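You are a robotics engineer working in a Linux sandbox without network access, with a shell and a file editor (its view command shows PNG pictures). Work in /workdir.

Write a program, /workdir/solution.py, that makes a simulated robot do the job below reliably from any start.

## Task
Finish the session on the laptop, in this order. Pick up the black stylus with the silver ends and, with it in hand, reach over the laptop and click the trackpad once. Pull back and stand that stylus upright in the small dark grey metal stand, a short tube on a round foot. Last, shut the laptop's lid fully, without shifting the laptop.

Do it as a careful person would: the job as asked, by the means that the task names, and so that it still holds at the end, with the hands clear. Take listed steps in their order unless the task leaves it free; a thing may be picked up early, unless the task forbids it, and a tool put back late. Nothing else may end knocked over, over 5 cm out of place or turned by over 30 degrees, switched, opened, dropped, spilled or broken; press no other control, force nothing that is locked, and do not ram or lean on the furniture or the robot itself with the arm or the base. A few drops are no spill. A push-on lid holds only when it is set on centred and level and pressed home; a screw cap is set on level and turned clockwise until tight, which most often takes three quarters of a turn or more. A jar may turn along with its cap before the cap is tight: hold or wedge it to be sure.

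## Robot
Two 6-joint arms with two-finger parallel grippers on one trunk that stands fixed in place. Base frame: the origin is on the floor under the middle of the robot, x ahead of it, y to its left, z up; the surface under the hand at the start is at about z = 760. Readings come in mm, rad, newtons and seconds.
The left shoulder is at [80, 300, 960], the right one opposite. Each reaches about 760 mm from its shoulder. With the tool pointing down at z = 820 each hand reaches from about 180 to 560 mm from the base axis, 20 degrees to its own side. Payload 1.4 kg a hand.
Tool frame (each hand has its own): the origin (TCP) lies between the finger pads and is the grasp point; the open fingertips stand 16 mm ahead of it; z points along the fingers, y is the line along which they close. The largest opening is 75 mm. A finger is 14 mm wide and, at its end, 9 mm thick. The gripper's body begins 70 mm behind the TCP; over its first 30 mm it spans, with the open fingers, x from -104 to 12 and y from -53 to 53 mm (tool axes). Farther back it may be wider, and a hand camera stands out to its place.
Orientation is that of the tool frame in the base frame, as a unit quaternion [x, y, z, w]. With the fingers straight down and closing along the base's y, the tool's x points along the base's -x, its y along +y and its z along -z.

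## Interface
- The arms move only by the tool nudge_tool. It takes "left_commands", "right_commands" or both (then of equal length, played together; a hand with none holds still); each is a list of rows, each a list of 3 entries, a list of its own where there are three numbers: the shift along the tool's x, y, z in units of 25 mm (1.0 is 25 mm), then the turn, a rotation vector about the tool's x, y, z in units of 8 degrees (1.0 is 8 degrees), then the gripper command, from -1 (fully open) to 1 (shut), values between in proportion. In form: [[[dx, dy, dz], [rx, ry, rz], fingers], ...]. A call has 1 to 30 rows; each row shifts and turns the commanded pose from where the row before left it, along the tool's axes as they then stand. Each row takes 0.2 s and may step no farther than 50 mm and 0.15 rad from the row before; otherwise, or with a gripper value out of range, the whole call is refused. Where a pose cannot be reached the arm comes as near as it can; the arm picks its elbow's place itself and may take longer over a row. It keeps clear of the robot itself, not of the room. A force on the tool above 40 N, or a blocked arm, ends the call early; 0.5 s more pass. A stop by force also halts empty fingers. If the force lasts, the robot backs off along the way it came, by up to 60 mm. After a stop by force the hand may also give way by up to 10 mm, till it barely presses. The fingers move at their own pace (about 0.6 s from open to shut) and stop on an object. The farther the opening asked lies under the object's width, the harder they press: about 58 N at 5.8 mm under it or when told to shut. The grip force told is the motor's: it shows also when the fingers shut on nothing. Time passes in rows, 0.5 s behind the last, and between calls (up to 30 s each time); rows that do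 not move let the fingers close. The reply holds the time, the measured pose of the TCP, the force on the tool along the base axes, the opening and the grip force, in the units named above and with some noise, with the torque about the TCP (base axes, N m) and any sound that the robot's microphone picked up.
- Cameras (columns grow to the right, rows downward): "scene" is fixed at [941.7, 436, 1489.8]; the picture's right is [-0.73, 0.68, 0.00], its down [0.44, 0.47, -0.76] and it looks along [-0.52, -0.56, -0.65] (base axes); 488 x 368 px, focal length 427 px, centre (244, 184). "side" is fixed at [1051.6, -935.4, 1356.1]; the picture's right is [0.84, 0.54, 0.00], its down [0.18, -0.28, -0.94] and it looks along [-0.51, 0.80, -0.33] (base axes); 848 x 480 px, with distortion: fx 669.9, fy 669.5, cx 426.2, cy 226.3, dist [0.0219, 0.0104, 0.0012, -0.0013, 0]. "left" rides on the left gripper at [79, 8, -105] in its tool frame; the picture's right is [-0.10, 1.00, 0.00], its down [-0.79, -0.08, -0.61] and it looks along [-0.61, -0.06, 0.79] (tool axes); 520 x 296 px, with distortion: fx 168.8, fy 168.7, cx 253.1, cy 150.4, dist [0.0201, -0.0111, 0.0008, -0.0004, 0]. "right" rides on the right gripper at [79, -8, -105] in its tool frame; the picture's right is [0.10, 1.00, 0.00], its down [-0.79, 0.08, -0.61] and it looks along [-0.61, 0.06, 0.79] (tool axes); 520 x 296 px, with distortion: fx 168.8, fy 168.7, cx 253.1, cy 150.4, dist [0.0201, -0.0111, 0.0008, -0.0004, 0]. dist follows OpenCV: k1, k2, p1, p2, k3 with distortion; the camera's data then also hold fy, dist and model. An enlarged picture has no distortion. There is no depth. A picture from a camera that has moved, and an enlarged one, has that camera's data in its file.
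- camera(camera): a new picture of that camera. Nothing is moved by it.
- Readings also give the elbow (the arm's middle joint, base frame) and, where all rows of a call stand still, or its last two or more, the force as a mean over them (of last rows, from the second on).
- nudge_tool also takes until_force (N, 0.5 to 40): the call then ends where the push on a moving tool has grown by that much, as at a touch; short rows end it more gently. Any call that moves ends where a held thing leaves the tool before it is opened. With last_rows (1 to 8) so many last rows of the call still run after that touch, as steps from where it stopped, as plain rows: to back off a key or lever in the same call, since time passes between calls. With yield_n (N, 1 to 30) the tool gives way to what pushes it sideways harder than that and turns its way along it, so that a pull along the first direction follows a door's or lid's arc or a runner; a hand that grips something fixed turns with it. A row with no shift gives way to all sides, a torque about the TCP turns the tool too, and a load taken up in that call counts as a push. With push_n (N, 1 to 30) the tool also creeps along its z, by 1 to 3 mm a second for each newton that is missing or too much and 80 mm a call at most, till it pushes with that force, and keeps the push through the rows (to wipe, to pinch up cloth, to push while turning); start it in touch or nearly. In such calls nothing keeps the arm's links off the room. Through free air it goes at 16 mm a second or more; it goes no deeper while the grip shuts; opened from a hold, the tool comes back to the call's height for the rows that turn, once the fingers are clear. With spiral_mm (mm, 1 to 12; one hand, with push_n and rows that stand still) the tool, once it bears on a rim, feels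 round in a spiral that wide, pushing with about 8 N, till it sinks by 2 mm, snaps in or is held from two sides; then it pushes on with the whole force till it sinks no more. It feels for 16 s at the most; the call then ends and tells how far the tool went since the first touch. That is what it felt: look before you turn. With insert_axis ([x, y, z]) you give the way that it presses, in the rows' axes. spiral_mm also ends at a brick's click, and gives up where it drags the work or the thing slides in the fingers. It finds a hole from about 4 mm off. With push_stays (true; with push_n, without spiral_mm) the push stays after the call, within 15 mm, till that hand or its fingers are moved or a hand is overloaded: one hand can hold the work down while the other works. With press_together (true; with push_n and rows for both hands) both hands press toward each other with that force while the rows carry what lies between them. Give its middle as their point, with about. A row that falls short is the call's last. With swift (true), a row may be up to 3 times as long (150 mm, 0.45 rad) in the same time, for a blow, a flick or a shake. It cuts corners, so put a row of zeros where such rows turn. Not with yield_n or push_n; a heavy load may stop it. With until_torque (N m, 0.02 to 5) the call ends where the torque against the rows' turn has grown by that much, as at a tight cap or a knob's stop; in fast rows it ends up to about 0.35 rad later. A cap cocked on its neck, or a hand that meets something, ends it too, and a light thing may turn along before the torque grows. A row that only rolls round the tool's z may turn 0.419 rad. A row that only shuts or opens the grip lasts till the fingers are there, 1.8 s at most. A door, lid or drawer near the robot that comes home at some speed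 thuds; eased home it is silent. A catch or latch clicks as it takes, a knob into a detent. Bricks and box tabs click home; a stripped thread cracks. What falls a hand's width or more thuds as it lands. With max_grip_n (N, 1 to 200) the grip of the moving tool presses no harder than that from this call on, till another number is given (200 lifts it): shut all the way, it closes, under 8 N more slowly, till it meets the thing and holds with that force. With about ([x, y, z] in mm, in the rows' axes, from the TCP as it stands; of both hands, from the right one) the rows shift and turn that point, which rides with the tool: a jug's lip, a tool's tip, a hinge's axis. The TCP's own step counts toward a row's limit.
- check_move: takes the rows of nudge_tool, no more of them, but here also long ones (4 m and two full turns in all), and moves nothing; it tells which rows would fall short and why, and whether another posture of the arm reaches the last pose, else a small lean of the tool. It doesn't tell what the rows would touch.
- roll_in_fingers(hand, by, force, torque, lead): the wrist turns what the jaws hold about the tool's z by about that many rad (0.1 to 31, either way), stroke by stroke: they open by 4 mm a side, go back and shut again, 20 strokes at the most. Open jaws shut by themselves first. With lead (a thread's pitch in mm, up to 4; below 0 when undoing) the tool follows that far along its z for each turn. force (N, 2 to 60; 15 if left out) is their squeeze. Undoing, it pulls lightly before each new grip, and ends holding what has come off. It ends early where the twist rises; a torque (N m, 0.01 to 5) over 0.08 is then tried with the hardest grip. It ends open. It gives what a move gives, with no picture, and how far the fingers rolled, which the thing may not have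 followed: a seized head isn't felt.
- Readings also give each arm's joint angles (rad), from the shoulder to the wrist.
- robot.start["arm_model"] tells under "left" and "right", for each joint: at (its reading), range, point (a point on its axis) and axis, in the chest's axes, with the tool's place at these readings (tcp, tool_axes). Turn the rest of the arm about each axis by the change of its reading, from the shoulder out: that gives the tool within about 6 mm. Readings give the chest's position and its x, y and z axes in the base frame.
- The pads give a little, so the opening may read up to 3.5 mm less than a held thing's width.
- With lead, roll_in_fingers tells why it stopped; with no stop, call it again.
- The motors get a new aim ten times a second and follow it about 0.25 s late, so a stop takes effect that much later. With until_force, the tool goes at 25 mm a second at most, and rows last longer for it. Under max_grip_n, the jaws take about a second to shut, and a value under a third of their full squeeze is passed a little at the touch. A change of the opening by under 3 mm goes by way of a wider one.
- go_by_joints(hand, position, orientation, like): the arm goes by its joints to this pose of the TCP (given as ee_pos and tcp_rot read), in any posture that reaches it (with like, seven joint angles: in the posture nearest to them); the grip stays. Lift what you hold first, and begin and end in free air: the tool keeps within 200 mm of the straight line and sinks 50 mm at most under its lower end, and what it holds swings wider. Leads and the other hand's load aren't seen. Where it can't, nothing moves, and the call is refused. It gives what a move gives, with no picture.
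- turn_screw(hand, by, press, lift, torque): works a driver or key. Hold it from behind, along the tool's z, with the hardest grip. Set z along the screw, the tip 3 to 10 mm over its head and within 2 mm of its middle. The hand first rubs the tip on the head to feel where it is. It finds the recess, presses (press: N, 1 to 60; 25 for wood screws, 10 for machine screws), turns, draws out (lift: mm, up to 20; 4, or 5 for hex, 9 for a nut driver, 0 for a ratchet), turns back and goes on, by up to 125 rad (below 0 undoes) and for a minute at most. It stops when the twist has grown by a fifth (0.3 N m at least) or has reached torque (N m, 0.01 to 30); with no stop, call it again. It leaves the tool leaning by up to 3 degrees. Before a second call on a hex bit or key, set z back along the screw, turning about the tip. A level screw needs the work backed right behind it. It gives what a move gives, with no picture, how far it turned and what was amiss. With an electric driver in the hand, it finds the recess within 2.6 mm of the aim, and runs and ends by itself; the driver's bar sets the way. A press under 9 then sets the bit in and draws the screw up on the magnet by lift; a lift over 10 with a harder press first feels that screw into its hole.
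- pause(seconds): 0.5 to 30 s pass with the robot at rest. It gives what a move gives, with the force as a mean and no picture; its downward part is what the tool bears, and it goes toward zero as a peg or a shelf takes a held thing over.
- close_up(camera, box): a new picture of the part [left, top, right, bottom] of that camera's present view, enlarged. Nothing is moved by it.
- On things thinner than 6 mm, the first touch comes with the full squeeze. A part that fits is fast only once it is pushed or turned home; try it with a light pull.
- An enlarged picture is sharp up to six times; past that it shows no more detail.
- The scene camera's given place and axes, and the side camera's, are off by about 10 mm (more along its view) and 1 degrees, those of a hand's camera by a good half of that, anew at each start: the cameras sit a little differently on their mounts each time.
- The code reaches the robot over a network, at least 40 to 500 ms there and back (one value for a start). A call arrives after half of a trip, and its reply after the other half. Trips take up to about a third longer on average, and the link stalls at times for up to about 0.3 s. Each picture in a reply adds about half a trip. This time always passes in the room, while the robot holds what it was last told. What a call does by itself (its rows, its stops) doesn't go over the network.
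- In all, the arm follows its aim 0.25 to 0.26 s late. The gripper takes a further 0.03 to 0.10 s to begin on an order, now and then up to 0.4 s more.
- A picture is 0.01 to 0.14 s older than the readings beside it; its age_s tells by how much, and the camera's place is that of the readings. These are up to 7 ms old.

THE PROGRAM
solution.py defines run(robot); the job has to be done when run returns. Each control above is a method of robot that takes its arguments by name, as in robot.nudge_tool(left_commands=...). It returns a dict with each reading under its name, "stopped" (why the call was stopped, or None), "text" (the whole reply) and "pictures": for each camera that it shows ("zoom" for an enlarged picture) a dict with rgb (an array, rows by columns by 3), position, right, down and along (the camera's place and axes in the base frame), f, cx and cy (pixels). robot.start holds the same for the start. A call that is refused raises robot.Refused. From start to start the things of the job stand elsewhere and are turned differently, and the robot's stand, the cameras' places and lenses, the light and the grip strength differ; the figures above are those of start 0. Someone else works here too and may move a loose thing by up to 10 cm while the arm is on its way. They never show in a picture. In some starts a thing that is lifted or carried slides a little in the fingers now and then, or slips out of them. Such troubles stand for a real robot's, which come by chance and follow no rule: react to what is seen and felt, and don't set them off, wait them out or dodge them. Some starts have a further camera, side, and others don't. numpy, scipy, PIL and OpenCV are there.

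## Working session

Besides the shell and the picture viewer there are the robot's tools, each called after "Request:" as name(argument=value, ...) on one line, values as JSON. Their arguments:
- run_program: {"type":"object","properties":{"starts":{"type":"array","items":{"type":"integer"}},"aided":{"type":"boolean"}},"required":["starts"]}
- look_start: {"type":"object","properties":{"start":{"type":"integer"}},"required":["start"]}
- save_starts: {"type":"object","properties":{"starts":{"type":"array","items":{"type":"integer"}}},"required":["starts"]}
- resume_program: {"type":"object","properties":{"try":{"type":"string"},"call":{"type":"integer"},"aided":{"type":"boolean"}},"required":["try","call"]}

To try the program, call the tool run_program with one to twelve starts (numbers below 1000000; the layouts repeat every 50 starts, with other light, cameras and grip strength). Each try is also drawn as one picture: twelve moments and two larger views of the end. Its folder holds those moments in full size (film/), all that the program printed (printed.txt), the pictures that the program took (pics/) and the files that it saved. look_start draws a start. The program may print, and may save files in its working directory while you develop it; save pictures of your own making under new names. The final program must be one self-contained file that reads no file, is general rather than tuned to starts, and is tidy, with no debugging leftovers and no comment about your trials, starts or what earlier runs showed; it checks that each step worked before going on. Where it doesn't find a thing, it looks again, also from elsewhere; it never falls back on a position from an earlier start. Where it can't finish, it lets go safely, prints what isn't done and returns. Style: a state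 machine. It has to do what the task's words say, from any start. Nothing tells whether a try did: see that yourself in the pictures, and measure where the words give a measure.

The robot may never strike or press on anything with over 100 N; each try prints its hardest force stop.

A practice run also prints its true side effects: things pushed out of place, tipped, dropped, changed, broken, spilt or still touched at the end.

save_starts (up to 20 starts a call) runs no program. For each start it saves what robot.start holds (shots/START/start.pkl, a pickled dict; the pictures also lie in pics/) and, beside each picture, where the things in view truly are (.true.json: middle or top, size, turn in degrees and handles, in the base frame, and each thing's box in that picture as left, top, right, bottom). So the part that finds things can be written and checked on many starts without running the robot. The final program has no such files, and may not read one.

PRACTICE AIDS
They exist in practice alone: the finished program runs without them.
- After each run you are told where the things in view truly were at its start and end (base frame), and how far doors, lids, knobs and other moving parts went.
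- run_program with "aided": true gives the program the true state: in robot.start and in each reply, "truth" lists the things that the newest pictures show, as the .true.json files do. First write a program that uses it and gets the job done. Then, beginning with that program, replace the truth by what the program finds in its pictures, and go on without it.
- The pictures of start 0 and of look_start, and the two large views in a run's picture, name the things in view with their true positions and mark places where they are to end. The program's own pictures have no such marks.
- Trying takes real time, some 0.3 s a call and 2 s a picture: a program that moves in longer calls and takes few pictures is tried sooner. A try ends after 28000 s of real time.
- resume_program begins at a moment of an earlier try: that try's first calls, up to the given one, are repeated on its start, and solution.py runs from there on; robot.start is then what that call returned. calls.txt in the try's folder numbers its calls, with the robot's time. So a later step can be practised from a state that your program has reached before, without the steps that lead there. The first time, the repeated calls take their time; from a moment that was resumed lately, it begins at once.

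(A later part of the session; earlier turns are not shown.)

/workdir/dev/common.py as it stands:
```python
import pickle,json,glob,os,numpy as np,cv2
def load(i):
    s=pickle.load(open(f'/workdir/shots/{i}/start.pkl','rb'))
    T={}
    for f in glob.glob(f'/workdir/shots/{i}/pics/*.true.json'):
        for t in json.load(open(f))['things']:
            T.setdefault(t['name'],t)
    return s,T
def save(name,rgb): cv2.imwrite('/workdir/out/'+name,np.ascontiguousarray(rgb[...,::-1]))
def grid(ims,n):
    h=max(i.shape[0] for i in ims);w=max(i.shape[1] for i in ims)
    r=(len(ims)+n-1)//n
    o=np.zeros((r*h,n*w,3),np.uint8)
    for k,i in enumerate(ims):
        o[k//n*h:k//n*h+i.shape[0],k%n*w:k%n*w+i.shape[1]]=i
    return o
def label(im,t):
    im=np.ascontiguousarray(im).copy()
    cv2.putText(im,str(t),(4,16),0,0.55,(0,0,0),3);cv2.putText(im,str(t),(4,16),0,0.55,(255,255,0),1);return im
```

View /workdir/out/a.png

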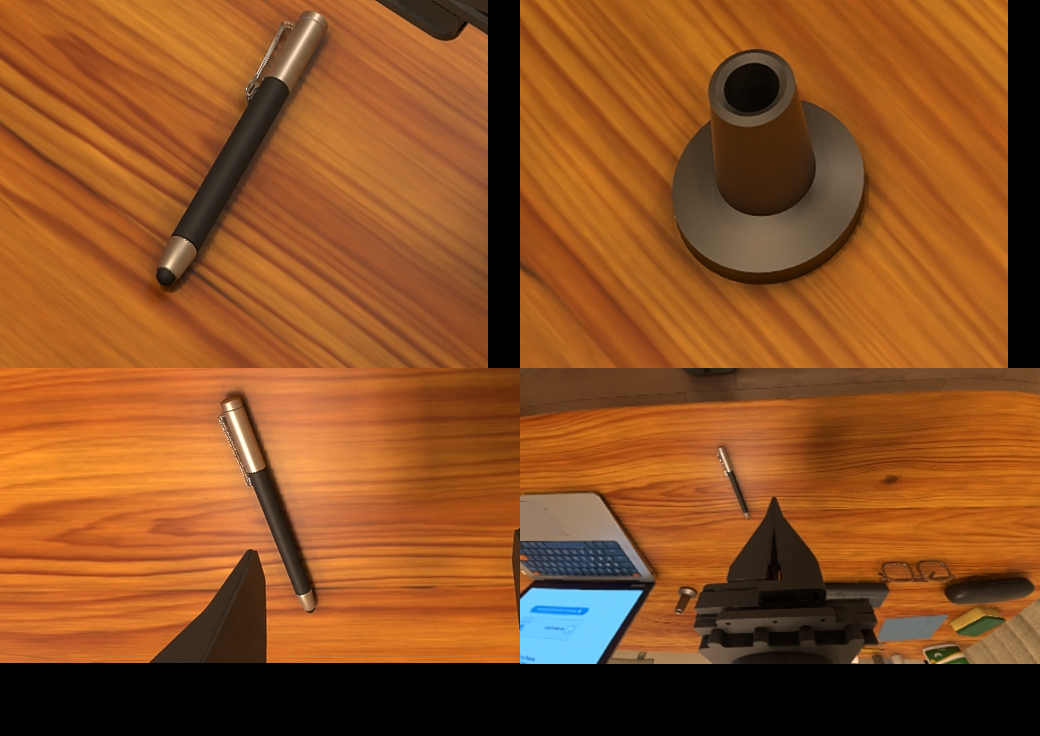

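View /workdir/out/b.png

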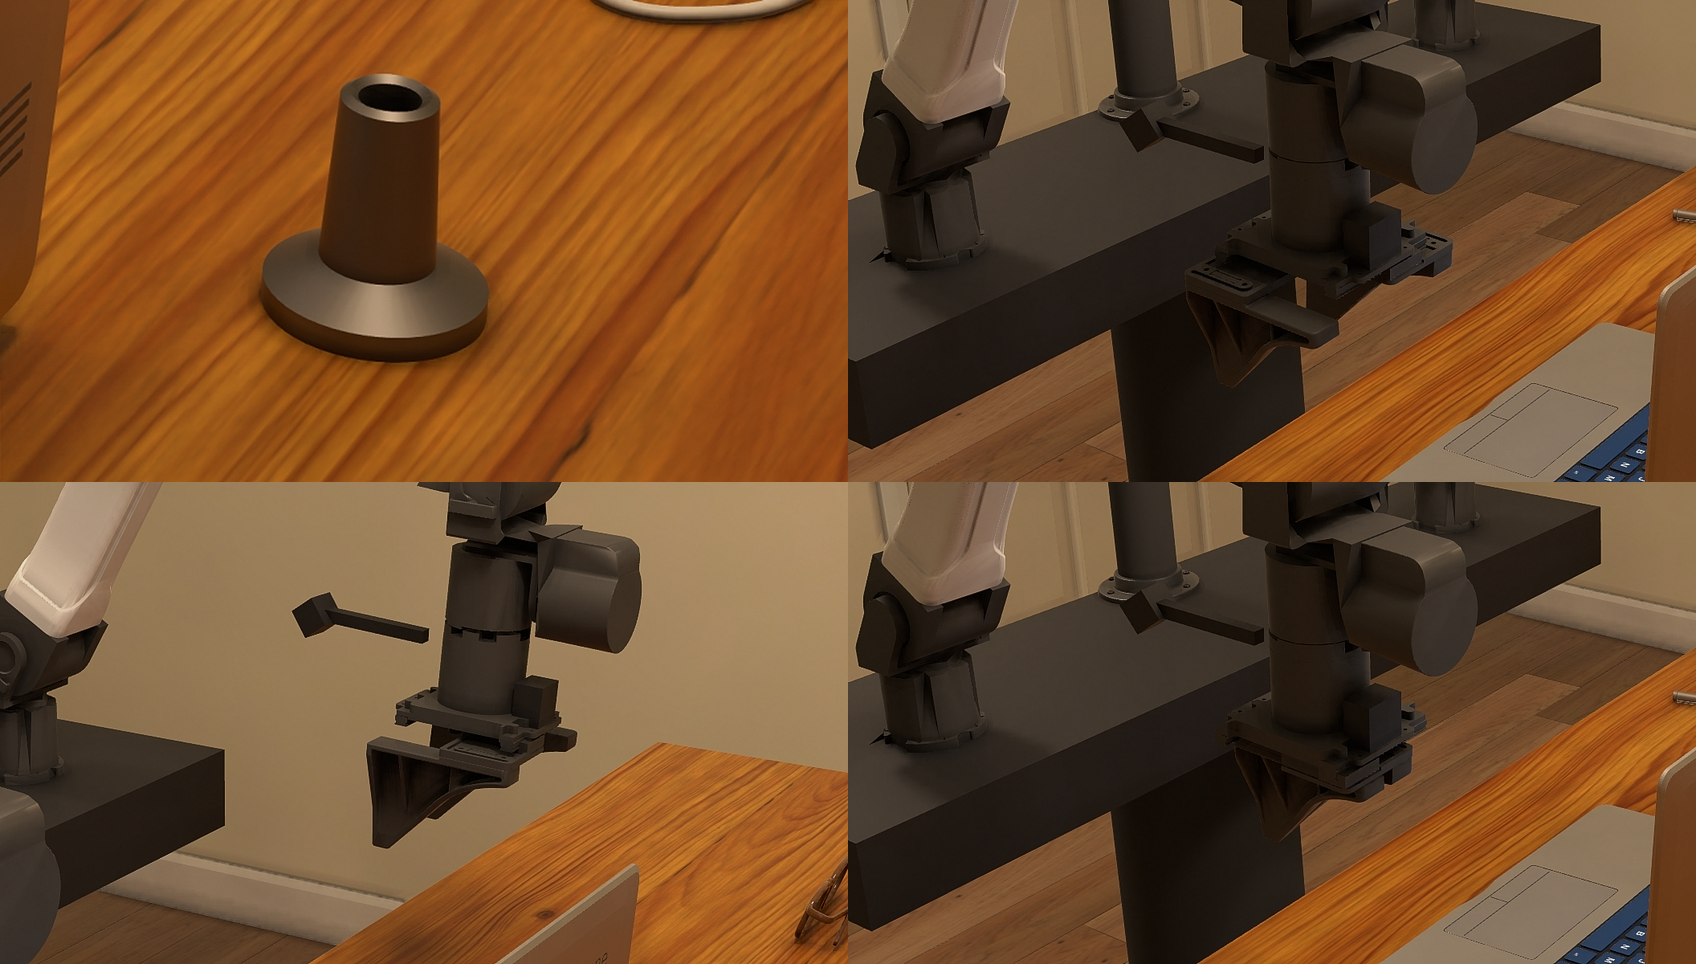

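```bash
cd /workdir
cat > dev/core.py <<'E'
import numpy as np, cv2
from scipy.spatial.transform import Rotation
UP=np.array([0.,0,1])
def unit(v):
    v=np.asarray(v,float); return v/np.linalg.norm(v,axis=-1,keepdims=True)
def rot(v): return Rotation.from_rotvec(v).as_matrix()
def rotvec(R): return Rotation.from_matrix(R).as_rotvec()
def heading(a): return np.array([np.cos(a),np.sin(a),0.])
def frame(R,p):
    T=np.eye(4);T[:3,:3]=R;T[:3,3]=p;return T
def inv(T): return frame(T[:3,:3].T,-T[:3,:3].T@T[:3,3])
def apply(T,X): return np.asarray(X,float)@T[:3,:3].T+T[:3,3]
WRIST=np.array([-44.,0,-166.4]);UPPER,FORE,LINK,BEND=264.,252.2,73.9,0.240
LOW=np.array([-2.5,-1.53,0.30,-1.536,-1.536,-2.06]);HIGH=np.array([2.5,2.05,3.05,1.536,1.536,2.06])
def fk(q,base):
    out=heading(q[0]);n=np.cross(UP,out)
    d=lambda a:np.sin(a)*out+np.cos(a)*UP
    sh=base+20*out;el=sh+UPPER*d(q[1]);j4=el+FORE*d(q[1]+q[2]-BEND)
    u=d(q[1]+q[2]+q[3]);w=j4+LINK*u;m=np.cross(n,u)
    z=np.cos(q[4])*u+np.sin(q[4])*n;y0=np.cross(z,m)
    x=np.cos(q[5])*m+np.sin(q[5])*y0
    R=np.column_stack([x,np.cross(z,x),z])
    return frame(R,w-R@WRIST)
def ik(T,base):
    w=apply(T,WRIST)-base;q0=np.arctan2(w[1],w[0]);out=heading(q0);n=np.cross(UP,out)
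    z=T[:3,2];q4=np.arcsin(np.clip(z@n,-1,1));pitch=np.arctan2(z@out,z[2])%(2*np.pi)
    u=np.sin(pitch)*out+np.cos(pitch)*UP;m=np.cross(n,u)
    q5=np.arctan2(T[:3,0]@np.cross(z,m),T[:3,0]@m)
    j=w-LINK*u-20*out;r,h=j@out,j[2];D=np.hypot(r,h)
    c=(D*D-UPPER**2-FORE**2)/(2*UPPER*FORE)
    e=np.arccos(np.clip(c,-1,1))
    q1=np.arctan2(r,h)-np.arctan2(FORE*np.sin(e),UPPER+FORE*np.cos(e))
    return np.array([q0,q1,e+BEND,pitch-q1-e-BEND,q4,q5])
def margin(q): return min((q-LOW).min(),(HIGH-q).min())
def pointing(yaw,pitch,roll=0.):
    z=np.cos(pitch)*heading(yaw)-np.sin(pitch)*UP;y=np.cross(UP,heading(yaw))
    return np.column_stack([np.cross(y,z),y,z])@rot([0,0,roll])
class Arm:
    def __init__(s,robot,side):
        s.robot,s.side=robot,side;s.r=robot.start;s.grip=-1.
        s.base=np.array([60.,300. if side=='left' else -300.,960.])
    def get(s,k): return np.array(s.r[s.side+'_'+k])
    @property
    def T(s): return frame(Rotation.from_quat(s.get('tcp_rot')).as_matrix(),s.get('ee_pos'))
    def play(s,poses,**kw):
        rows=[];A=s.T
        for B in poses:
            D=inv(A)@B;rows.append([(D[:3,3]/25).tolist(),(np.degrees(rotvec(D[:3,:3]))/8).tolist(),s.grip]);A=B
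        for i in range(0,len(rows),30):
            s.r=s.robot.nudge_tool(**{s.side+'_commands':rows[i:i+30]},**kw)
            if s.r['stopped']:break
        return s.r
    def line(s,B,step=20.,**kw):
        A=s.T;v=rotvec(B[:3,:3]@A[:3,:3].T);d=B[:3,3]-A[:3,3]
        n=int(max(np.linalg.norm(d)/step,np.linalg.norm(v)/0.1))+1
        return s.play([frame(rot(v*t)@A[:3,:3],A[:3,3]+d*t) for t in np.arange(1,n+1)/n],**kw)
    def swing(s,B):
        a,b=ik(s.T,s.base),ik(B,s.base);n=2
        while 1:
            t=np.arange(n+1)/n;t=t*t*(3-2*t)
            P=[fk(a+(b-a)*k,s.base) for k in t]
            if all(np.linalg.norm(x[:3,3]-y[:3,3])<35 and np.linalg.norm(rotvec(x[:3,:3].T@y[:3,:3]))<0.13 for x,y in zip(P,P[1:])):break
            n+=1
        return s.play(P[1:])
    def settle(s,B,tol=1.,n=3):
        for i in range(n):
            if np.linalg.norm(s.T[:3,3]-B[:3,3])<tol:break
            s.line(B)
    def fingers(s,mm,rows=3):
        s.grip=float(np.clip(1-2*mm/75,-1,1));return s.play([s.T]*rows)
E
cd dev; python3 -c "
from common import *
from core import *
s,T=load(12)
for side in ('left','right'):
  class R: start=s
  a=Arm(R,side);q=ik(a.T,a.base);print(q.round(3),s[side+'_joint angles'],np.abs(fk(q,a.base)-a.T).max())
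b=np.array([60.,300,960])
def grasp(c,d,a,roll=0):
    R=np.column_stack([d,np.cross(-UP,d),-UP])@rot([roll,0,0])@rot([0,a,0])
    return frame(R,c-R@[0,0,11])
for i in range(40):
    s,T=load(i);st=T['stylus'];d=-heading(np.radians(st['yaw']));c=np.array(st['centre'])
    G=grasp(c,d,np.radians(25));q=ik(G,b)
    best=max((round(margin(ik(grasp(c,sg*d,np.radians(a),np.radians(r)),b)),2)-0.003*abs(r),sg,a,r) for sg in(1,-1) for a in range(-35,26,5) for r in range(-20,21,10))
    sd=np.array(T['stylus stand']['top']);yaw=np.arctan2(*(sd-b)[1::-1]);tp=np.array(T['trackpad']['centre']);y2=np.arctan2(*(tp-b)[1::-1])
    print(i,(G[:3,:3].T@d).round(2) if i==0 else '',round(margin(q),2),np.round(best,2),'stand',ik(frame(pointing(yaw,np.radians(25)),sd+[0,0,70]),b)[1:4].round(2),'pad',ik(frame(pointing(y2,np.radians(25)),tp+[0,0,70]),b)[:4].round(2))
"
```

```text
[0.723 0.484 1.593 1.053 0.014 0.721] [-0.723, 0.483, 0.0, 1.593, 1.052, 1.583, -0.723] 1.1368683772161603e-13
[-0.004  0.468  1.627  1.046  0.002 -0.006] [-0.003, 0.468, 0.0, 1.628, 1.045, 1.569, -0.005] 5.684341886080802e-14
0 [ 0.91 -0.    0.42] -0.62 [  1.12  -1.   -15.     0.  ] stand [ 1.22  0.88 -0.09] pad [-0.81  0.86  1.61 -0.46]
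1  0.72 [  0.89  -1.    25.   -10.  ] stand [ 0.77  1.77 -0.54] pad [-0.69  0.67  1.99 -0.64]
2  0.51 [ 0.98  1.   -5.    0.  ] stand [ 0.84  1.64 -0.47] pad [-0.82  0.66  2.   -0.65]
3  -0.2 [  1.11   1.   -35.    20.  ] stand [ 1.12  1.08 -0.19] pad [-0.76  0.75  1.81 -0.56]
4  0.37 [ 1.02 -1.    0.   10.  ] stand [ 0.51  2.29 -0.79] pad [-0.82  0.49  2.33 -0.81]
5  0.5 [ 1.06  1.   15.   20.  ] stand [ 0.52  2.27 -0.78] pad [-0.82  0.66  2.   -0.65]
6  0.4 [ 0.93 -1.   10.   20.  ] stand [ 0.58  2.15 -0.73] pad [-0.76  0.75  1.81 -0.56]
7  -0.14 [  1.14   1.   -15.     0.  ] stand [ 0.71  1.89 -0.6 ] pad [-0.82  0.49  2.33 -0.81]
8  0.59 [0.93 1.   5.   0.  ] stand [ 0.54  2.23 -0.77] pad [-0.88  0.76  1.8  -0.55]
9  -0.55 [ 1.05 -1.   -5.   20.  ] stand [ 0.62  2.08 -0.69] pad [-0.75  0.57  2.17 -0.73]
10  -0.24 [  1.27   1.   -25.    10.  ] stand [ 0.69  1.93 -0.62] pad [-0.76  0.75  1.81 -0.56]
11  0.67 [  0.97  -1.    20.   -10.  ] stand [ 0.49  2.34 -0.82] pad [-0.82  0.66  2.   -0.65]
12  -0.26 [  1.18   1.   -20.     0.  ] stand [ 0.56  2.19 -0.75] pad [-0.75  0.57  2.17 -0.73]
13  -0.43 [  1.02  -1.   -10.     0.  ] stand [ 0.37  2.56 -0.92] pad [-0.88  0.76  1.8  -0.55]
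14  0.55 [ 0.82 -1.   25.    0.  ] stand [ 0.48  2.34 -0.82] pad [-0.89  0.58  2.16 -0.73]
15  -0.68 [  1.28  -1.   -30.    10.  ] stand [ 0.5  2.3 -0.8] pad [-0.75  0.57  2.17 -0.73]
16  -0.24 [  1.29   1.   -30.     0.  ] stand [ 0.77  1.78 -0.55] pad [-0.82  0.66  2.   -0.65]
17  0.37 [ 0.88  1.   25.   20.  ] stand [ 0.72  1.88 -0.59] pad [-0.82  0.66  2.   -0.65]
18  -0.31 [  1.23  -1.   -25.    10.  ] stand [ 1.04  1.24 -0.27] pad [-0.88  0.76  1.8  -0.55]
19  0.79 [  0.89   1.    25.   -10.  ] stand [ 0.6   2.12 -0.71] pad [-0.76  0.75  1.81 -0.56]
20  0.49 [  1.  -1.  10. -10.] stand [ 0.47  2.37 -0.83] pad [-0.82  0.66  2.   -0.65]
21  -0.22 [  1.22   1.   -20.    10.  ] stand [ 0.5   2.31 -0.8 ] pad [-0.75  0.57  2.17 -0.73]
22  -0.06 [  1.14   1.   -20.     0.  ] stand [ 0.46  2.39 -0.84] pad [-0.88  0.76  1.8  -0.55]
23  0.42 [ 0.8 -1.  20.  20. ] stand [ 0.93  1.46 -0.38] pad [-0.88  0.76  1.8  -0.55]
24  -0.6 [  1.28  -1.   -35.     0.  ] stand [ 1.    1.32 -0.31] pad [-0.82  0.66  2.   -0.65]
25  -0.32 [ 1. -1. -5.  0.] stand [ 0.74  1.85 -0.58] pad [-0.75  0.57  2.17 -0.73]
26  0.5 [ 1.01 -1.   10.   10.  ] stand [ 0.44  2.42 -0.86] pad [-0.95  0.68  1.96 -0.63]
27  -0.06 [  0.83  -1.   -35.    20.  ] stand [ 0.65  2.02 -0.66] pad [-0.81  0.86  1.61 -0.46]
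28  -0.21 [  1.13   1.   -35.   -20.  ] stand [ 1.17  0.97 -0.14] pad [-0.76  0.75  1.81 -0.56]
29  -0.33 [  1.16  -1.   -20.     0.  ] stand [ 0.85  1.62 -0.46] pad [-0.82  0.66  2.   -0.65]
30  -0.25 [  1.11  -1.   -15.     0.  ] stand [ 0.59  2.13 -0.72] pad [-0.82  0.66  2.   -0.65]
31  -0.25 [  1.21   1.   -25.    10.  ] stand [ 0.89  1.54 -0.42] pad [-0.75  0.57  2.17 -0.73]
32  0.54 [ 1.01  1.   15.   20.  ] stand [ 0.5  2.3 -0.8] pad [-0.82  0.49  2.33 -0.81]
33  0.27 [  1.02  -1.     0.   -10.  ] stand [ 0.49  2.32 -0.81] pad [-0.75  0.57  2.17 -0.73]
34  -0.72 [ 1.02 -1.   -5.    0.  ] stand [ 0.52  2.28 -0.79] pad [-0.82  0.66  2.   -0.65]
35  -0.37 [  1.16  -1.   -15.   -10.  ] stand [ 0.75  1.82 -0.57] pad [-0.81  0.86  1.61 -0.46]
36  0.1 [  1.1  -1.    0.  -20. ] stand [ 1.11  1.09 -0.2 ] pad [-0.76  0.75  1.81 -0.56]
37  0.41 [0.97 1.   0.   0.  ] stand [ 0.76  1.81 -0.56] pad [-0.89  0.58  2.16 -0.73]
38  -0.32 [  1.12  -1.   -15.     0.  ] stand [ 0.81  1.71 -0.51] pad [-0.82  0.66  2.   -0.65]
39  -0.6 [ 0.96 -1.    0.    0.  ] stand [ 0.91  1.5  -0.4 ] pad [-0.75  0.57  2.17 -0.73]
```

```bash
cd /workdir; cat > dev/exp1.py <<'E'
import pickle
def proj(p,X):
    d=np.array(X,float)-p['position'];z=d@p['along']
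    return np.stack([p['cx']+p['f']*(d@p['right'])/z,p['cy']+p['f']*(d@p['down'])/z],-1)
def run(robot):
    L=Arm(robot,'left');Rt=Arm(robot,'right');log=[]
    tr=lambda r:{t['name']:t for t in r['truth'] if 'key' not in t['name']}
    T=tr(robot.start);cams=dict(robot.start['pictures'])
    def pic(tag,cam,box=None):
        r=robot.camera(camera=cam) if box is None else robot.close_up(camera=cam,box=[int(round(b)) for b in box])
        p=list(r['pictures'].values())[0]
        if box is None: cams[cam]=p
        log.append(dict(tag=tag,cam=cam,pic=p,T=L.T,TR=Rt.T,open=float(L.get('opening')),truth=tr(r)));T.update(tr(r))
    def at(tag,cam,X,h):
        u=proj(cams[cam],X);H,W=cams[cam]['rgb'].shape[:2];w=h*W/H
        u=np.clip(u,[w/2,h/2],[W-w/2,H-h/2]);pic(tag,cam,[u[0]-w/2,u[1]-h/2,u[0]+w/2,u[1]+h/2])
    def show(t,A=L):
        extra={k:v for k,v in A.r.items() if k not in('text','truth','pictures') and not k.startswith(('left','right','chest'))}
        print(t,A.T[:3,3].round(1),A.get('contact_force'),A.get('opening'),extra)
    def sty():
        T.update(tr(L.r));s=T['stylus'];return s['centre'],s['yaw'],s['tilt']
    pic('fingers','left',[190,100,320,174])
    L.swing(frame(pointing(-0.45,np.radians(68)),[430,240,980]));pic('survey','left')
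    for b in ([0,0,260,148],[260,0,520,148],[0,148,260,296]): pic('survey_z','left',b)
    c=np.array(T['stylus']['centre']);d=-heading(np.radians(T['stylus']['yaw']))
    R=np.column_stack([d,np.cross(-UP,d),-UP])@rot([0,np.radians(25),0]);G=frame(R,c-3*d-R@[0,0,11])
    up=lambda A,h:frame(A[:3,:3],A[:3,3]+[0,0,h])
    L.swing(up(G,90));L.settle(up(G,90));pic('look','left');at('look_z','left',c,100)
    L.grip=0.;L.line(up(G,25));L.settle(up(G,25));pic('near','left');at('near_z','left',c,150);show('near')
    L.line(up(G,-15),step=4,until_force=4);show('touch');print(L.r['text'].split('chest axes')[-1],G[:3,3])
    pic('touch','left');at('touch_s','scene',c+[0,0,30],100);at('touch_s','side',c+[0,0,30],130)
    L.line(up(L.T,1.5));show('back')
    L.fingers(0,5);show('shut');print(sty())
    L.line(up(L.T,100));show('lift');print(sty());pic('held','left');pic('held_z','left',[200,45,320,113]);pic('held_z','left',[170,40,360,148])
    P=np.array(T['trackpad']['centre']);yaw=np.arctan2(*(P-L.base)[1::-1]);R=pointing(yaw,np.radians(25));tip=np.array([58,0,38.])
    H=frame(R,P-R@tip)
    L.swing(frame(pointing(-0.5,np.radians(25)),[400,130,950]));pic('way','left')
    L.swing(up(H,60));L.settle(up(H,60));print(sty());pic('pad60','left');pic('pad60_z','left',[130,0,390,148])
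    L.line(up(H,20));L.settle(up(H,20));show('pad20');print(sty());pic('pad20','left');at('pad_s','scene',P+[0,0,40],100)
    L.line(up(H,-15),step=3,until_force=3);show('click');print(L.r['text'].split('chest axes')[-1],sty(),T['trackpad']['now']);pic('click','left')
    L.r=robot.pause(seconds=0.5);show('p');print(sty(),T['trackpad']['now'])
    L.line(up(H,60));show('off');pic('clicked','left')
    L.swing(frame(pointing(-0.4,np.radians(25)),[400,160,950]))
    P=np.array(T['stylus stand']['top']);yaw=np.arctan2(*(P-L.base)[1::-1]);R=pointing(yaw,np.radians(25));H=frame(R,P-R@tip)
    F=frame(R,H[:3,3]-90*heading(yaw)+[0,0,40]);L.swing(up(F,40));L.line(F);L.settle(F);pic('far','left');at('far_z','left',P+[0,0,15],80)
    L.line(up(F,30));L.line(up(H,70));H=up(H,52)
    for i in range(4):
        L.line(H);L.settle(H);c,yw,tl=sty();print('hover',c,yw,tl)
        ax=np.sin(np.radians(tl))*UP+np.cos(np.radians(tl))*heading(np.radians(yw))
        e=P+[0,0,52]-(np.array(c)-61*ax);C=rot(np.cross(ax,UP));t=apply(L.T,tip)
        if i in(0,3): pic('hover','left');pic('hover_z','left',[215,10,303,60]);pic('hover_z','left',[200,10,320,110]);at('hover_s','scene',P+[0,0,50],61)
        R=C@L.T[:3,:3];H=frame(R,t+e-R@tip)
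    H=L.T
    for k in range(1,7):
        L.line(up(H,-9*k),step=3,until_force=5);show('in');print(sty(),T['stylus stand']['top'])
        if L.r['stopped']:break
    pic('in','left');at('in_s','scene',P+[0,0,50],100)
    L.fingers(35);L.line(frame(L.T[:3,:3],L.T[:3,3]-70*L.T[:3,2]));pic('out','left');print(sty())
    pickle.dump(log,open('log.pkl','wb'))
E
cat dev/core.py dev/exp1.py > solution.py
```

```text
(no output)
```

Request:
run_program(starts=[2,11], aided=true)

```text
start 2: the program crashed; ended at 67 s after 81 calls; force stops 0; side effects: none; picture: runs/004_start2/film.png
truly, at the start (base frame, mm): stylus middle [361.0, 206.0, 765.0], turned 35.0 degrees; trackpad middle [435.0, -100.0, 768.0], slid to -0.0 (shut 0.0, open 1.0); stylus stand top [666.0, 204.0, 768.0], turned -1.0 degrees; laptop lid middle [627.0, -100.0, 880.0], turned to 95.7 degrees (shut 0.0, open 105.0); right arrow key middle [492.0, -229.0, 771.0], slid to -0.0 (shut 0.0, open 1.0); down arrow key middle [492.0, -210.0, 771.0], slid to -0.0 (shut 0.0, open 1.0); up arrow key middle [501.0, -210.0, 771.0], slid to -0.0 (shut 0.0, open 1.0); right shift key middle [516.0, -217.0, 771.0], slid to -0.0 (shut 0.0, open 1.0); left arrow key middle [492.0, -190.0, 771.0], slid to -0.0 (shut 0.0, open 1.0); enter key middle [535.0, -221.0, 772.0], slid to -0.0 (shut 0.0, open 1.0); right ctrl key middle [497.0, -171.0, 771.0], slid to -0.0 (shut 0.0, open 1.0); slash key middle [516.0, -186.0, 771.0], slid to -0.0 (shut 0.0, open 1.0); memory card middle [562.0, -258.0, 769.0], turned 0.0 degrees; backslash key middle [554.0, -229.0, 772.0], slid to -0.0 (shut 0.0, open 1.0); quote key middle [535.0, -195.0, 772.0], slid to -0.0 (shut 0.0, open 1.0); menu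 key middle [497.0, -152.0, 771.0], slid to -0.0 (shut 0.0, open 1.0)
truly, at the end (base frame, mm): stylus middle [361.0, 206.0, 765.0], turned 35.0 degrees; trackpad middle [435.0, -100.0, 768.0], slid to -0.0 (shut 0.0, open 1.0); stylus stand top [666.0, 204.0, 768.0], turned -1.0 degrees; laptop lid middle [627.0, -100.0, 880.0], turned to 95.7 degrees (shut 0.0, open 105.0); right arrow key middle [492.0, -229.0, 771.0], slid to -0.0 (shut 0.0, open 1.0); down arrow key middle [492.0, -210.0, 771.0], slid to -0.0 (shut 0.0, open 1.0); up arrow key middle [501.0, -210.0, 771.0], slid to -0.0 (shut 0.0, open 1.0); right shift key middle [516.0, -217.0, 771.0], slid to -0.0 (shut 0.0, open 1.0); charging plug middle [800.0, 326.0, 764.0], turned -180.0 degrees; left arrow key middle [492.0, -190.0, 771.0], slid to -0.0 (shut 0.0, open 1.0); stylus stand middle [666.0, 204.0, 785.0], turned -1.0 degrees; enter key middle [535.0, -221.0, 772.0], slid to -0.0 (shut 0.0, open 1.0); right ctrl key middle [497.0, -171.0, 771.0], slid to -0.0 (shut 0.0, open 1.0); slash key middle [516.0, -186.0, 771.0], slid to -0.0 (shut 0.0, open 1.0); memory card middle [562.0, -258.0, 769.0], turned 0.0 degrees; backslash key middle [554.0, -229.0, 772.0], slid to -0.0 (shut 0.0, open 1.0)
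truly, parts that move: trackpad slides from 0 (shut) to 1 (open) mm: -0 at the start, -0 to -0 on the way, -0 at the end; laptop lid turns from 0 (shut) to 105 (open) degrees: 95.7 at the start, 95.7 to 95.7 on the way, 95.7 at the end; right arrow key slides from 0 (shut) to 1 (open) mm: -0 at the start, -0 to -0 on the way, -0 at the end; down arrow key slides from 0 (shut) to 1 (open) mm: -0 at the start, -0 to -0 on the way, -0 at the end; up arrow key slides from 0 (shut) to 1 (open) mm: -0 at the start, -0 to -0 on the way, -0 at the end; right shift key slides from 0 (shut) to 1 (open) mm: -0 at the start, -0 to -0 on the way, -0 at the end; left arrow key slides from 0 (shut) to 1 (open) mm: -0 at the start, -0 to -0 on the way, -0 at the end; enter key slides from 0 (shut) to 1 (open) mm: -0 at the start, -0 to -0 on the way, -0 at the end
hanged by as much as was asked; the commanded pose now lies on the row's line, as far along as the tool got [367.26553088 210.38717195 774.96938566]
back [368.1 211.2 792. ] [ 3.2 -0.7 -1.3] 37.9 {'stopped': None, 'clock': 16.1}
shut [367.  211.5 792.7] [ 1.7 -0.5 -0.2] 0.0 {'stopped': None, 'clock': 17.9}
([361.0, 206.0, 765.0], 35.0, 3)
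lift [365.6 212.1 890. ] [-0.5 -0.7 -1.7] 0.0 {'stopped': None, 'clock': 19.7}
([361.0, 206.0, 765.0], 35.0, 3)
([361.0, 206.0, 765.0], 35.0, 3)
pad20 [427.9 -92.8 856.2] [-1.   1.3  1.5] 0.0 {'stopped': None, 'clock': 33.4}
([361.0, 206.0, 765.0], 35.0, 3)
click [427.5 -92.8 855.4] [ 1.2 -1.1 -0.6] 0.0 {'stopped': "stopped in row 2 (left hand): the force on the tool changed by as much as was asked; the commanded pose now lies on the row's line, as far along as the tool got", 'clock': 34.7, 'stopped in row 2 (left hand)': "the force on the tool changed by as much as was asked; the commanded pose now lies on the row's line, as far along as the tool got"}
: [[1.0, 0.0, 0.0], [0.0, 1.0, 0.0], [0.0, 0.0, 1.0]]
stopped in row 2 (left hand): the force on the tool changed by as much as was asked; the commanded pose now lies on the row's line, as far along as the tool got ([361.0, 206.0, 765.0], 35.0, 3) -0.0
p [426.5 -91.7 853.8] [-0.7  0.7 -1. ] 0.0 {'stopped': None, 'clock': 35.9}
([361.0, 206.0, 765.0], 35.0, 3) -0.0
off [427.1 -92.6 889.6] [ 4.1 -3.5 -3. ] 0.0 {'stopped': None, 'clock': 37.1}
hover [361.0, 206.0, 765.0] 35.0 3
hover [361.0, 206.0, 765.0] 35.0 3
hover [361.0, 206.0, 765.0] 35.0 3
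hover [361.0, 206.0, 765.0] 35.0 3
in [824.6 209.  859.9] [ 5.3 -2.1 -4.8] 0.0 {'stopped': "stopped in row 3 (left hand): the force on the tool changed by as much as was asked; the commanded pose now lies on the row's line, as far along as the tool got", 'clock': 66.6, 'stops so far': 1, 'stopped in row 3 (left hand)': "the force on the tool changed by as much as was asked; the commanded pose now lies on the row's line, as far along as the tool got"}
Traceback (most recent call last):
  File "solution.py", line 125, in run
    L.line(up(H,-9*k),step=3,until_force=5);show('in');print(sty(),T['stylus stand']['top'])
                                                                   ~~~~~~~~~~~~~~~~~^^^^^^^
KeyError: 'top'

start 11: the program crashed; ended at 62 s after 72 calls; force stops 0; side effects: stylus is still touched; picture: runs/004_start11/film.png
truly, at the start (base frame, mm): stylus middle [382.0, 254.0, 765.0], turned 93.0 degrees; trackpad middle [435.0, -100.0, 768.0], slid to -0.0 (shut 0.0, open 1.0); stylus stand top [535.0, 271.0, 768.0], turned -111.0 degrees; laptop lid middle [627.0, -100.0, 880.0], turned to 95.7 degrees (shut 0.0, open 105.0); right arrow key middle [492.0, -229.0, 771.0], slid to -0.0 (shut 0.0, open 1.0); down arrow key middle [492.0, -210.0, 771.0], slid to -0.0 (shut 0.0, open 1.0); up arrow key middle [501.0, -210.0, 771.0], slid to -0.0 (shut 0.0, open 1.0); left arrow key middle [492.0, -190.0, 771.0], slid to -0.0 (shut 0.0, open 1.0); right shift key middle [516.0, -217.0, 771.0], slid to -0.0 (shut 0.0, open 1.0); stylus stand middle [535.0, 271.0, 785.0], turned -111.0 degrees; enter key middle [535.0, -221.0, 772.0], slid to -0.0 (shut 0.0, open 1.0); right ctrl key middle [497.0, -171.0, 771.0], slid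 to -0.0 (shut 0.0, open 1.0); slash key middle [516.0, -186.0, 771.0], slid to -0.0 (shut 0.0, open 1.0); quote key middle [535.0, -195.0, 772.0], slid to -0.0 (shut 0.0, open 1.0); memory card middle [562.0, -258.0, 769.0], turned 0.0 degrees; backslash key middle [554.0, -229.0, 772.0], slid to -0.0 (shut 0.0, open 1.0)
truly, at the end (base frame, mm): stylus middle [536.0, 271.0, 871.0], turned -47.0 degrees; trackpad middle [435.0, -100.0, 768.0], slid to -0.0 (shut 0.0, open 1.0); stylus stand top [535.0, 271.0, 768.0], turned -111.0 degrees; laptop lid middle [627.0, -100.0, 880.0], turned to 95.7 degrees (shut 0.0, open 105.0); stylus stand middle [535.0, 271.0, 785.0], turned -111.0 degrees; right arrow key middle [492.0, -229.0, 771.0], slid to -0.0 (shut 0.0, open 1.0); down arrow key middle [492.0, -210.0, 771.0], slid to -0.0 (shut 0.0, open 1.0); up arrow key middle [501.0, -210.0, 771.0], slid to -0.0 (shut 0.0, open 1.0); left arrow key middle [492.0, -190.0, 771.0], slid to -0.0 (shut 0.0, open 1.0); right shift key middle [516.0, -217.0, 771.0], slid to -0.0 (shut 0.0, open 1.0); enter key middle [535.0, -221.0, 772.0], slid to -0.0 (shut 0.0, open 1.0); right ctrl key middle [497.0, -171.0, 771.0], slid to -0.0 (shut 0.0, open 1.0); slash key middle [516.0, -186.0, 771.0], slid to -0.0 (shut 0.0, open 1.0); memory card middle [562.0, -258.0, 769.0], turned 0.0 degrees; backslash key middle [554.0, -229.0, 772.0], slid to -0.0 (shut 0.0, open 1.0); menu key middle [497.0, -152.0, 771.0], slid to -0.0 (shut 0.0, open 1.0)
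truly, parts that move: trackpad slides from 0 (shut) to 1 (open) mm: -0 at the start, -0 to -0 on the way, -0 at the end; laptop lid turns from 0 (shut) to 105 (open) degrees: 95.7 at the start, 95.7 to 95.7 on the way, 95.7 at the end; right arrow key slides from 0 (shut) to 1 (open) mm: -0 at the start, -0 to -0 on the way, -0 at the end; down arrow key slides from 0 (shut) to 1 (open) mm: -0 at the start, -0 to -0 on the way, -0 at the end; up arrow key slides from 0 (shut) to 1 (open) mm: -0 at the start, -0 to -0 on the way, -0 at the end; left arrow key slides from 0 (shut) to 1 (open) mm: -0 at the start, -0 to -0 on the way, -0 at the end; right shift key slides from 0 (shut) to 1 (open) mm: -0 at the start, -0 to -0 on the way, -0 at the end; enter key slides from 0 (shut) to 1 (open) mm: -0 at the start, -0 to -0 on the way, -0 at the end
e, as far along as the tool got", 'clock': 16.1, 'stopped in row 7 (left hand)': "the force on the tool changed by as much as was asked; the commanded pose now lies on the row's line, as far along as the tool got"}
: [[1.0, 0.0, 0.0], [0.0, 1.0, 0.0], [0.0, 0.0, 1.0]]
stopped in row 7 (left hand): the force on the tool changed by as much as was asked; the commanded pose now lies on the row's line, as far along as the tool got [381.59969269 261.63831846 774.96938566]
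back [384.2 262.  784.8] [ 3.2  1.3 -0.7] 38.1 {'stopped': None, 'clock': 17.4}
shut [379.8 261.4 784.6] [2.1 1.  0.3] 8.2 {'stopped': None, 'clock': 19.4}
([374.0, 254.0, 765.0], 87.0, 4)
lift [379.2 260.3 882.4] [-3.7 -0.7 -1.8] 8.2 {'stopped': None, 'clock': 21.2}
([373.0, 254.0, 863.0], 87.0, 3)
([443.0, -103.0, 892.0], -108.0, 87)
pad20 [427.1 -91.8 854.4] [-1.1  0.8 -0.2] 8.2 {'stopped': None, 'clock': 37.0}
([441.0, -102.0, 849.0], -104.0, 87)
click [426.8 -91.6 853.5] [-0.4  1.1  0.2] 8.2 {'stopped': "stopped in row 2 (left hand): the force on the tool changed by as much as was asked; the commanded pose now lies on the row's line, as far along as the tool got", 'clock': 38.3, 'stopped in row 2 (left hand)': "the force on the tool changed by as much as was asked; the commanded pose now lies on the row's line, as far along as the tool got"}
: [[1.0, 0.0, 0.0], [0.0, 1.0, 0.0], [0.0, 0.0, 1.0]]
stopped in row 2 (left hand): the force on the tool changed by as much as was asked; the commanded pose now lies on the row's line, as far along as the tool got ([441.0, -102.0, 848.0], -103.0, 86) -0.0
p [426.8 -91.6 853.5] [-1.5  1.5 -0.2] 8.2 {'stopped': None, 'clock': 39.5}
([441.0, -102.0, 848.0], -103.0, 86) -0.0
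off [426.5 -91.8 888.5] [ 3.7 -2.1 -3. ] 8.2 {'stopped': None, 'clock': 40.8}
hover [537.0, 273.0, 881.0] -61.0 87
hover [535.0, 271.0, 881.0] -64.0 88
hover [535.0, 270.0, 881.0] -68.0 89
hover [536.0, 271.0, 881.0] -57.0 90
in [522.9 271.7 876.2] [ 0.2 -1.4  2.1] 8.2 {'stopped': None, 'clock': 62.4}
Traceback (most recent call last):
  File "solution.py", line 125, in run
    L.line(up(H,-9*k),step=3,until_force=5);show('in');print(sty(),T['stylus stand']['top'])
                                                                   ~~~~~~~~~~~~~~~~~^^^^^^^
KeyError: 'top'
```

```bash
cd /workdir/dev; cat >> common.py <<'E'
def runpics(run):
    fs=sorted(glob.glob(f'/workdir/runs/{run}/pics/*.png'));o=[]
    for f in fs:
        p=json.load(open(f[:-3]+'json'));p={k:(np.array(v) if isinstance(v,list) else v) for k,v in p.items()}
        p['rgb']=cv2.imread(f)[...,::-1].copy();p['name']=os.path.basename(f)[:-4];o.append(p)
    return o
def sheet(run,a=4,b=None,n=4,name='a.png',w=480):
    P=runpics(run)[a:b]
    save(name,grid([label(cv2.resize(p['rgb'],(w,int(p['rgb'].shape[0]*min(w/p['rgb'].shape[1],w*.57/p['rgb'].shape[0]))),interpolation=cv2.INTER_AREA),p['name']) for p in P],n))
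E
python3 -c "
from common import *
sheet('004_start11')"; grep -v '^\(left\|right\)_' ../runs/004_start11/printed.txt | cut -c1-120 | head -5
```

```text
near [382.8 262.1 800.8] [-2.6 -1.   0.3] 38.1 {'stopped': None, 'clock': 13.8}
touch [384.7 262.5 784.7] [ 2.   1.8 -0.1] 38.1 {'stopped': "stopped in row 7 (left hand): the force on the tool changed
: [[1.0, 0.0, 0.0], [0.0, 1.0, 0.0], [0.0, 0.0, 1.0]]
stopped in row 7 (left hand): the force on the tool changed by as much as was asked; the commanded pose now lies on the 
back [384.2 262.  784.8] [ 3.2  1.3 -0.7] 38.1 {'stopped': None, 'clock': 17.4}
```

View /workdir/out/a.png

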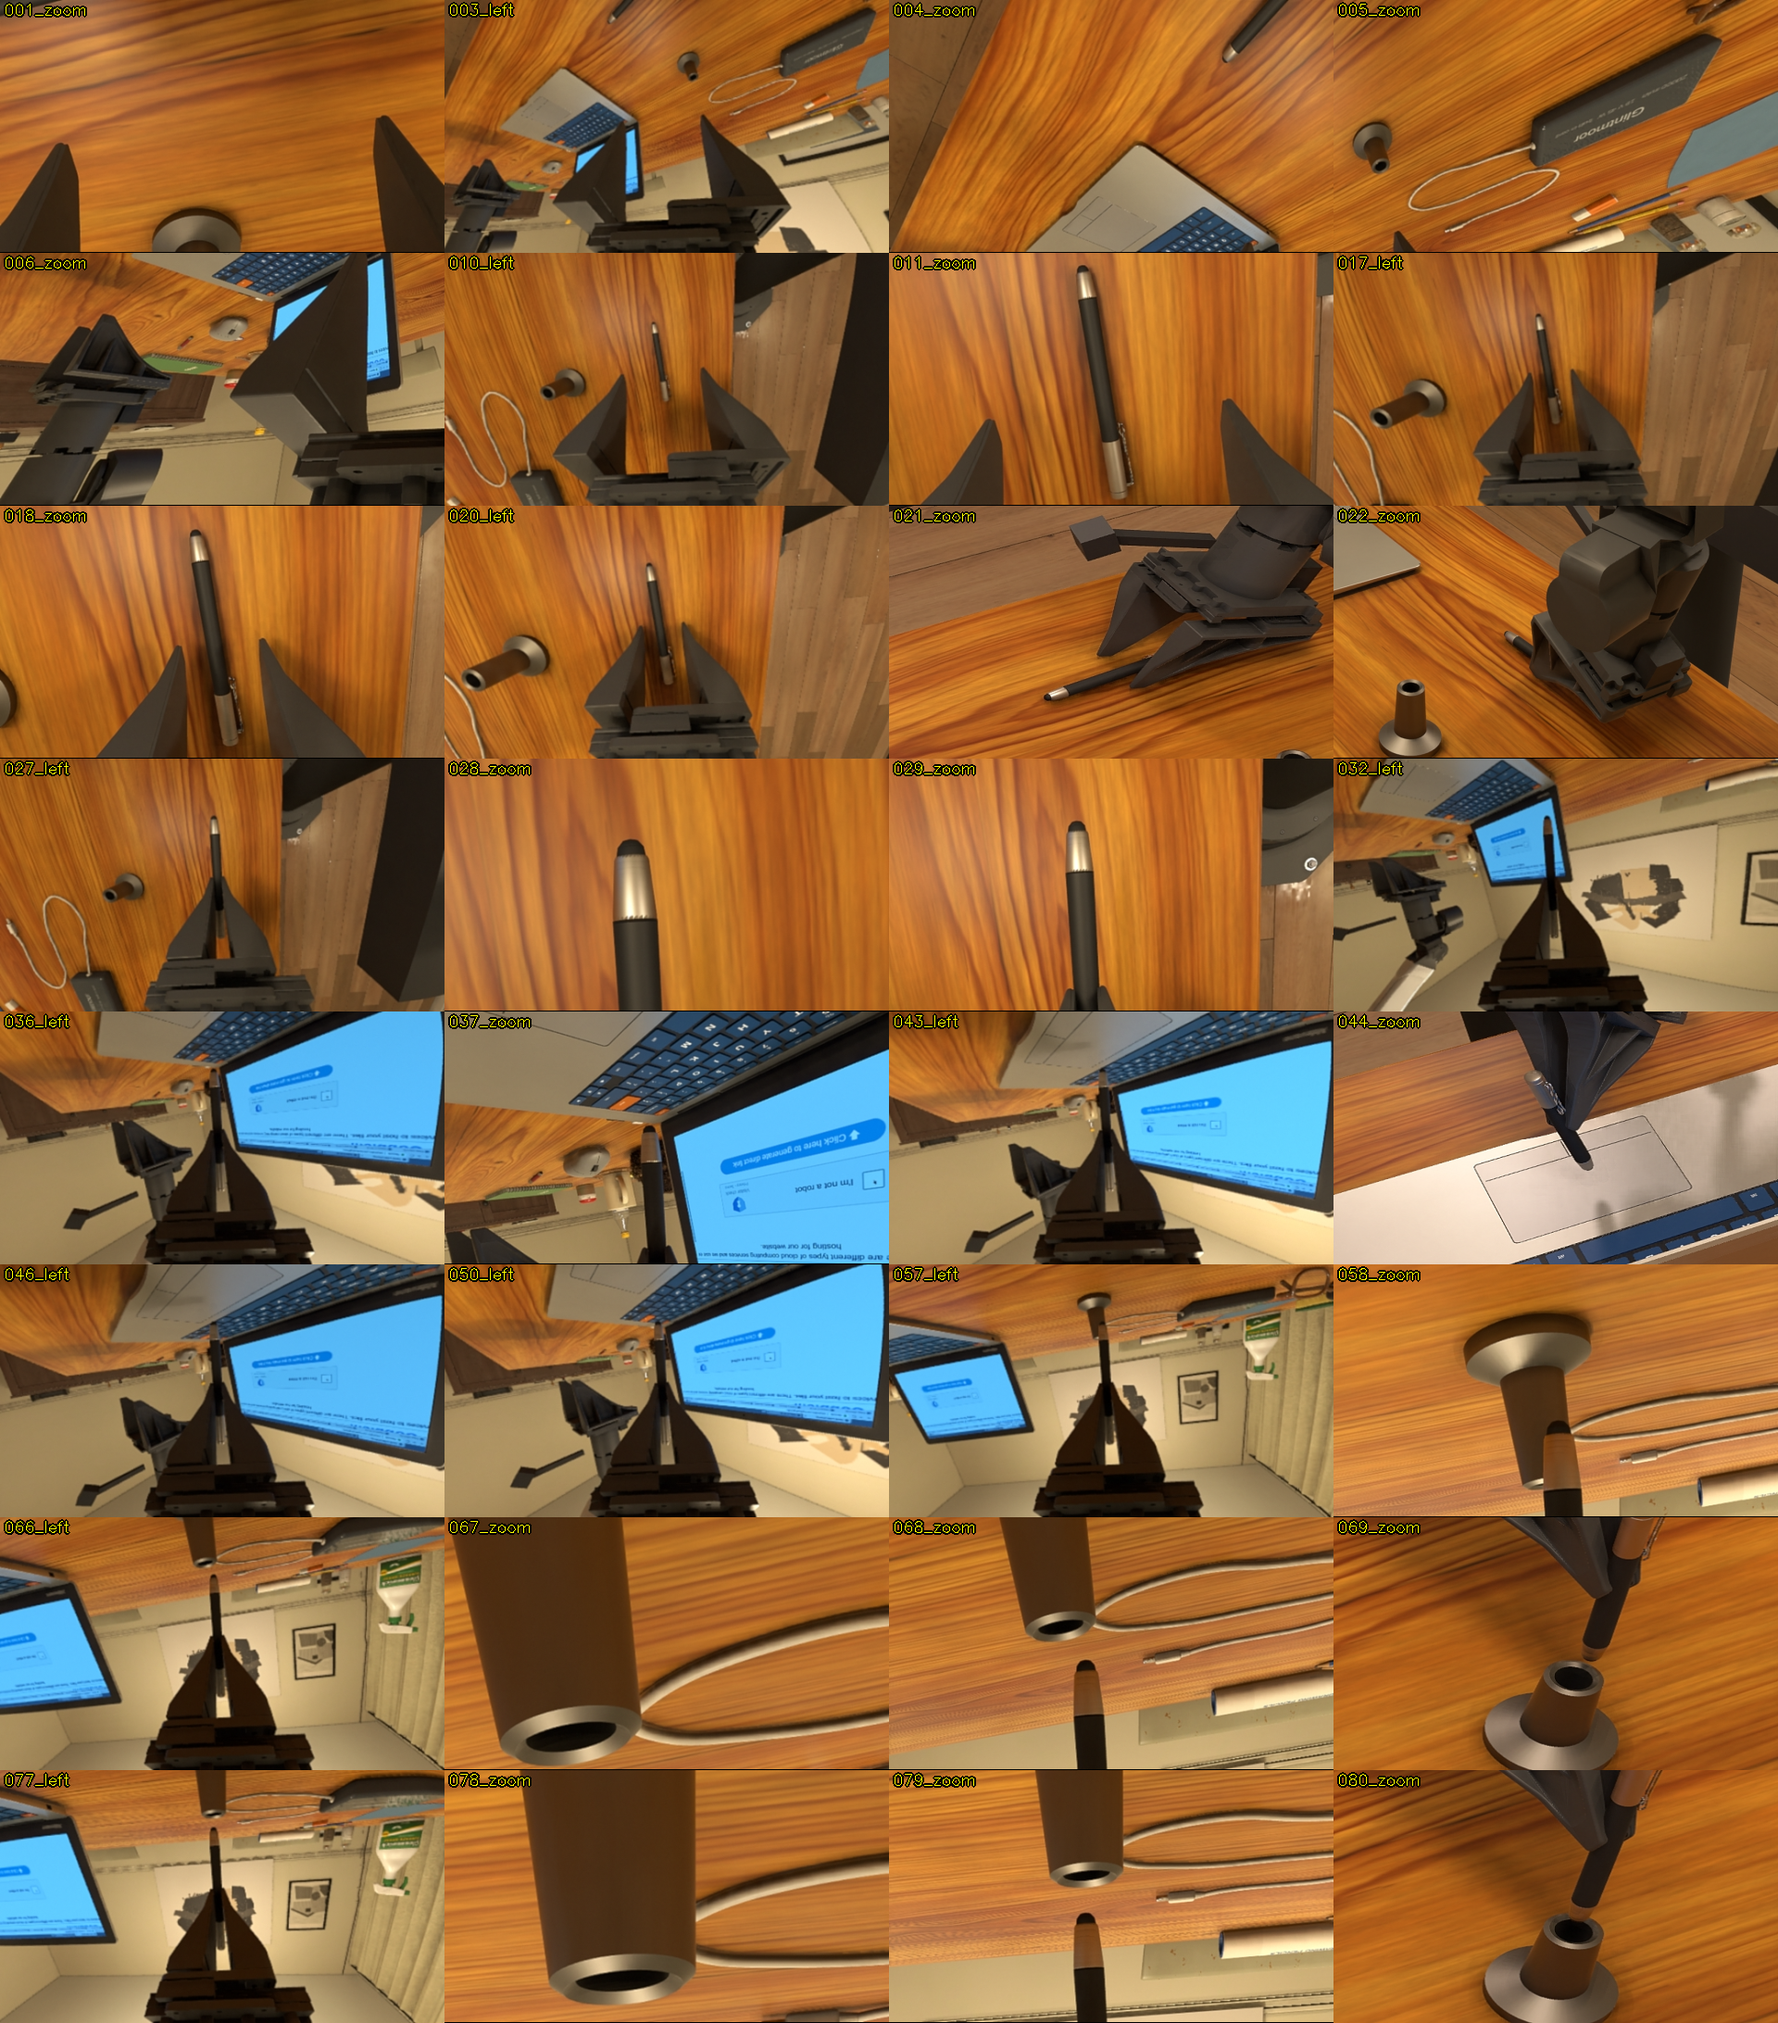

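```bash
cd /workdir/dev; cat >> common.py <<'E'
def project(p,X):
    d=np.asarray(X,float)-p['position'];z=d@p['along'];x=d@p['right']/z;y=d@p['down']/z
    if 'dist' in p:
        k1,k2,p1,p2,k3=p['dist'];r=x*x+y*y;g=1+k1*r+k2*r*r
        x,y=x*g+2*p1*x*y+p2*(r+2*x*x),y*g+p1*(r+2*y*y)+2*p2*x*y
    return np.stack([p['cx']+p['f']*x,p['cy']+p.get('fy',p['f'])*y],-1)
def rect(p,o,a,b,ra,rb,s=1.):
    A,B=np.meshgrid(np.arange(*ra,1/s),np.arange(*rb,1/s));u=project(p,o+A[...,None]*np.array(a)+B[...,None]*np.array(b)).astype(np.float32)-.5
    return cv2.remap(p['rgb'],u[...,0],u[...,1],cv2.INTER_CUBIC)
E
python3 -c "
from common import *
ims=[]
th=np.radians(94)
for i,c in ((9,'scene'),(25,'scene'),(37,'scene'),(33,'side')):
    s,T=load(i);o=np.array(T['laptop lid']['pivot']);p=s['pictures'][c]
    a=rect(p,o+[0,0,2],[0,-1,0],[-1,0,-.03],(-200,200),(-30,260),1.2)
    b=rect(p,o+[5,0,0],[0,-1,0],[np.cos(th),0,-np.sin(th)],(-200,200),(-250,20),1.2)
    ims.append(np.vstack([b,a]))
P={p['name']:p for p in runpics('004_start11')}
save('a.png',np.vstack([grid(ims,4),np.pad(np.hstack([P['037_zoom']['rgb'][::-1,::-1],P['036_left']['rgb'][:295][::-1,::-1]]),((0,0),(0,1920-1040),(0,0)))]))
"
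```

```text
(no output)
```

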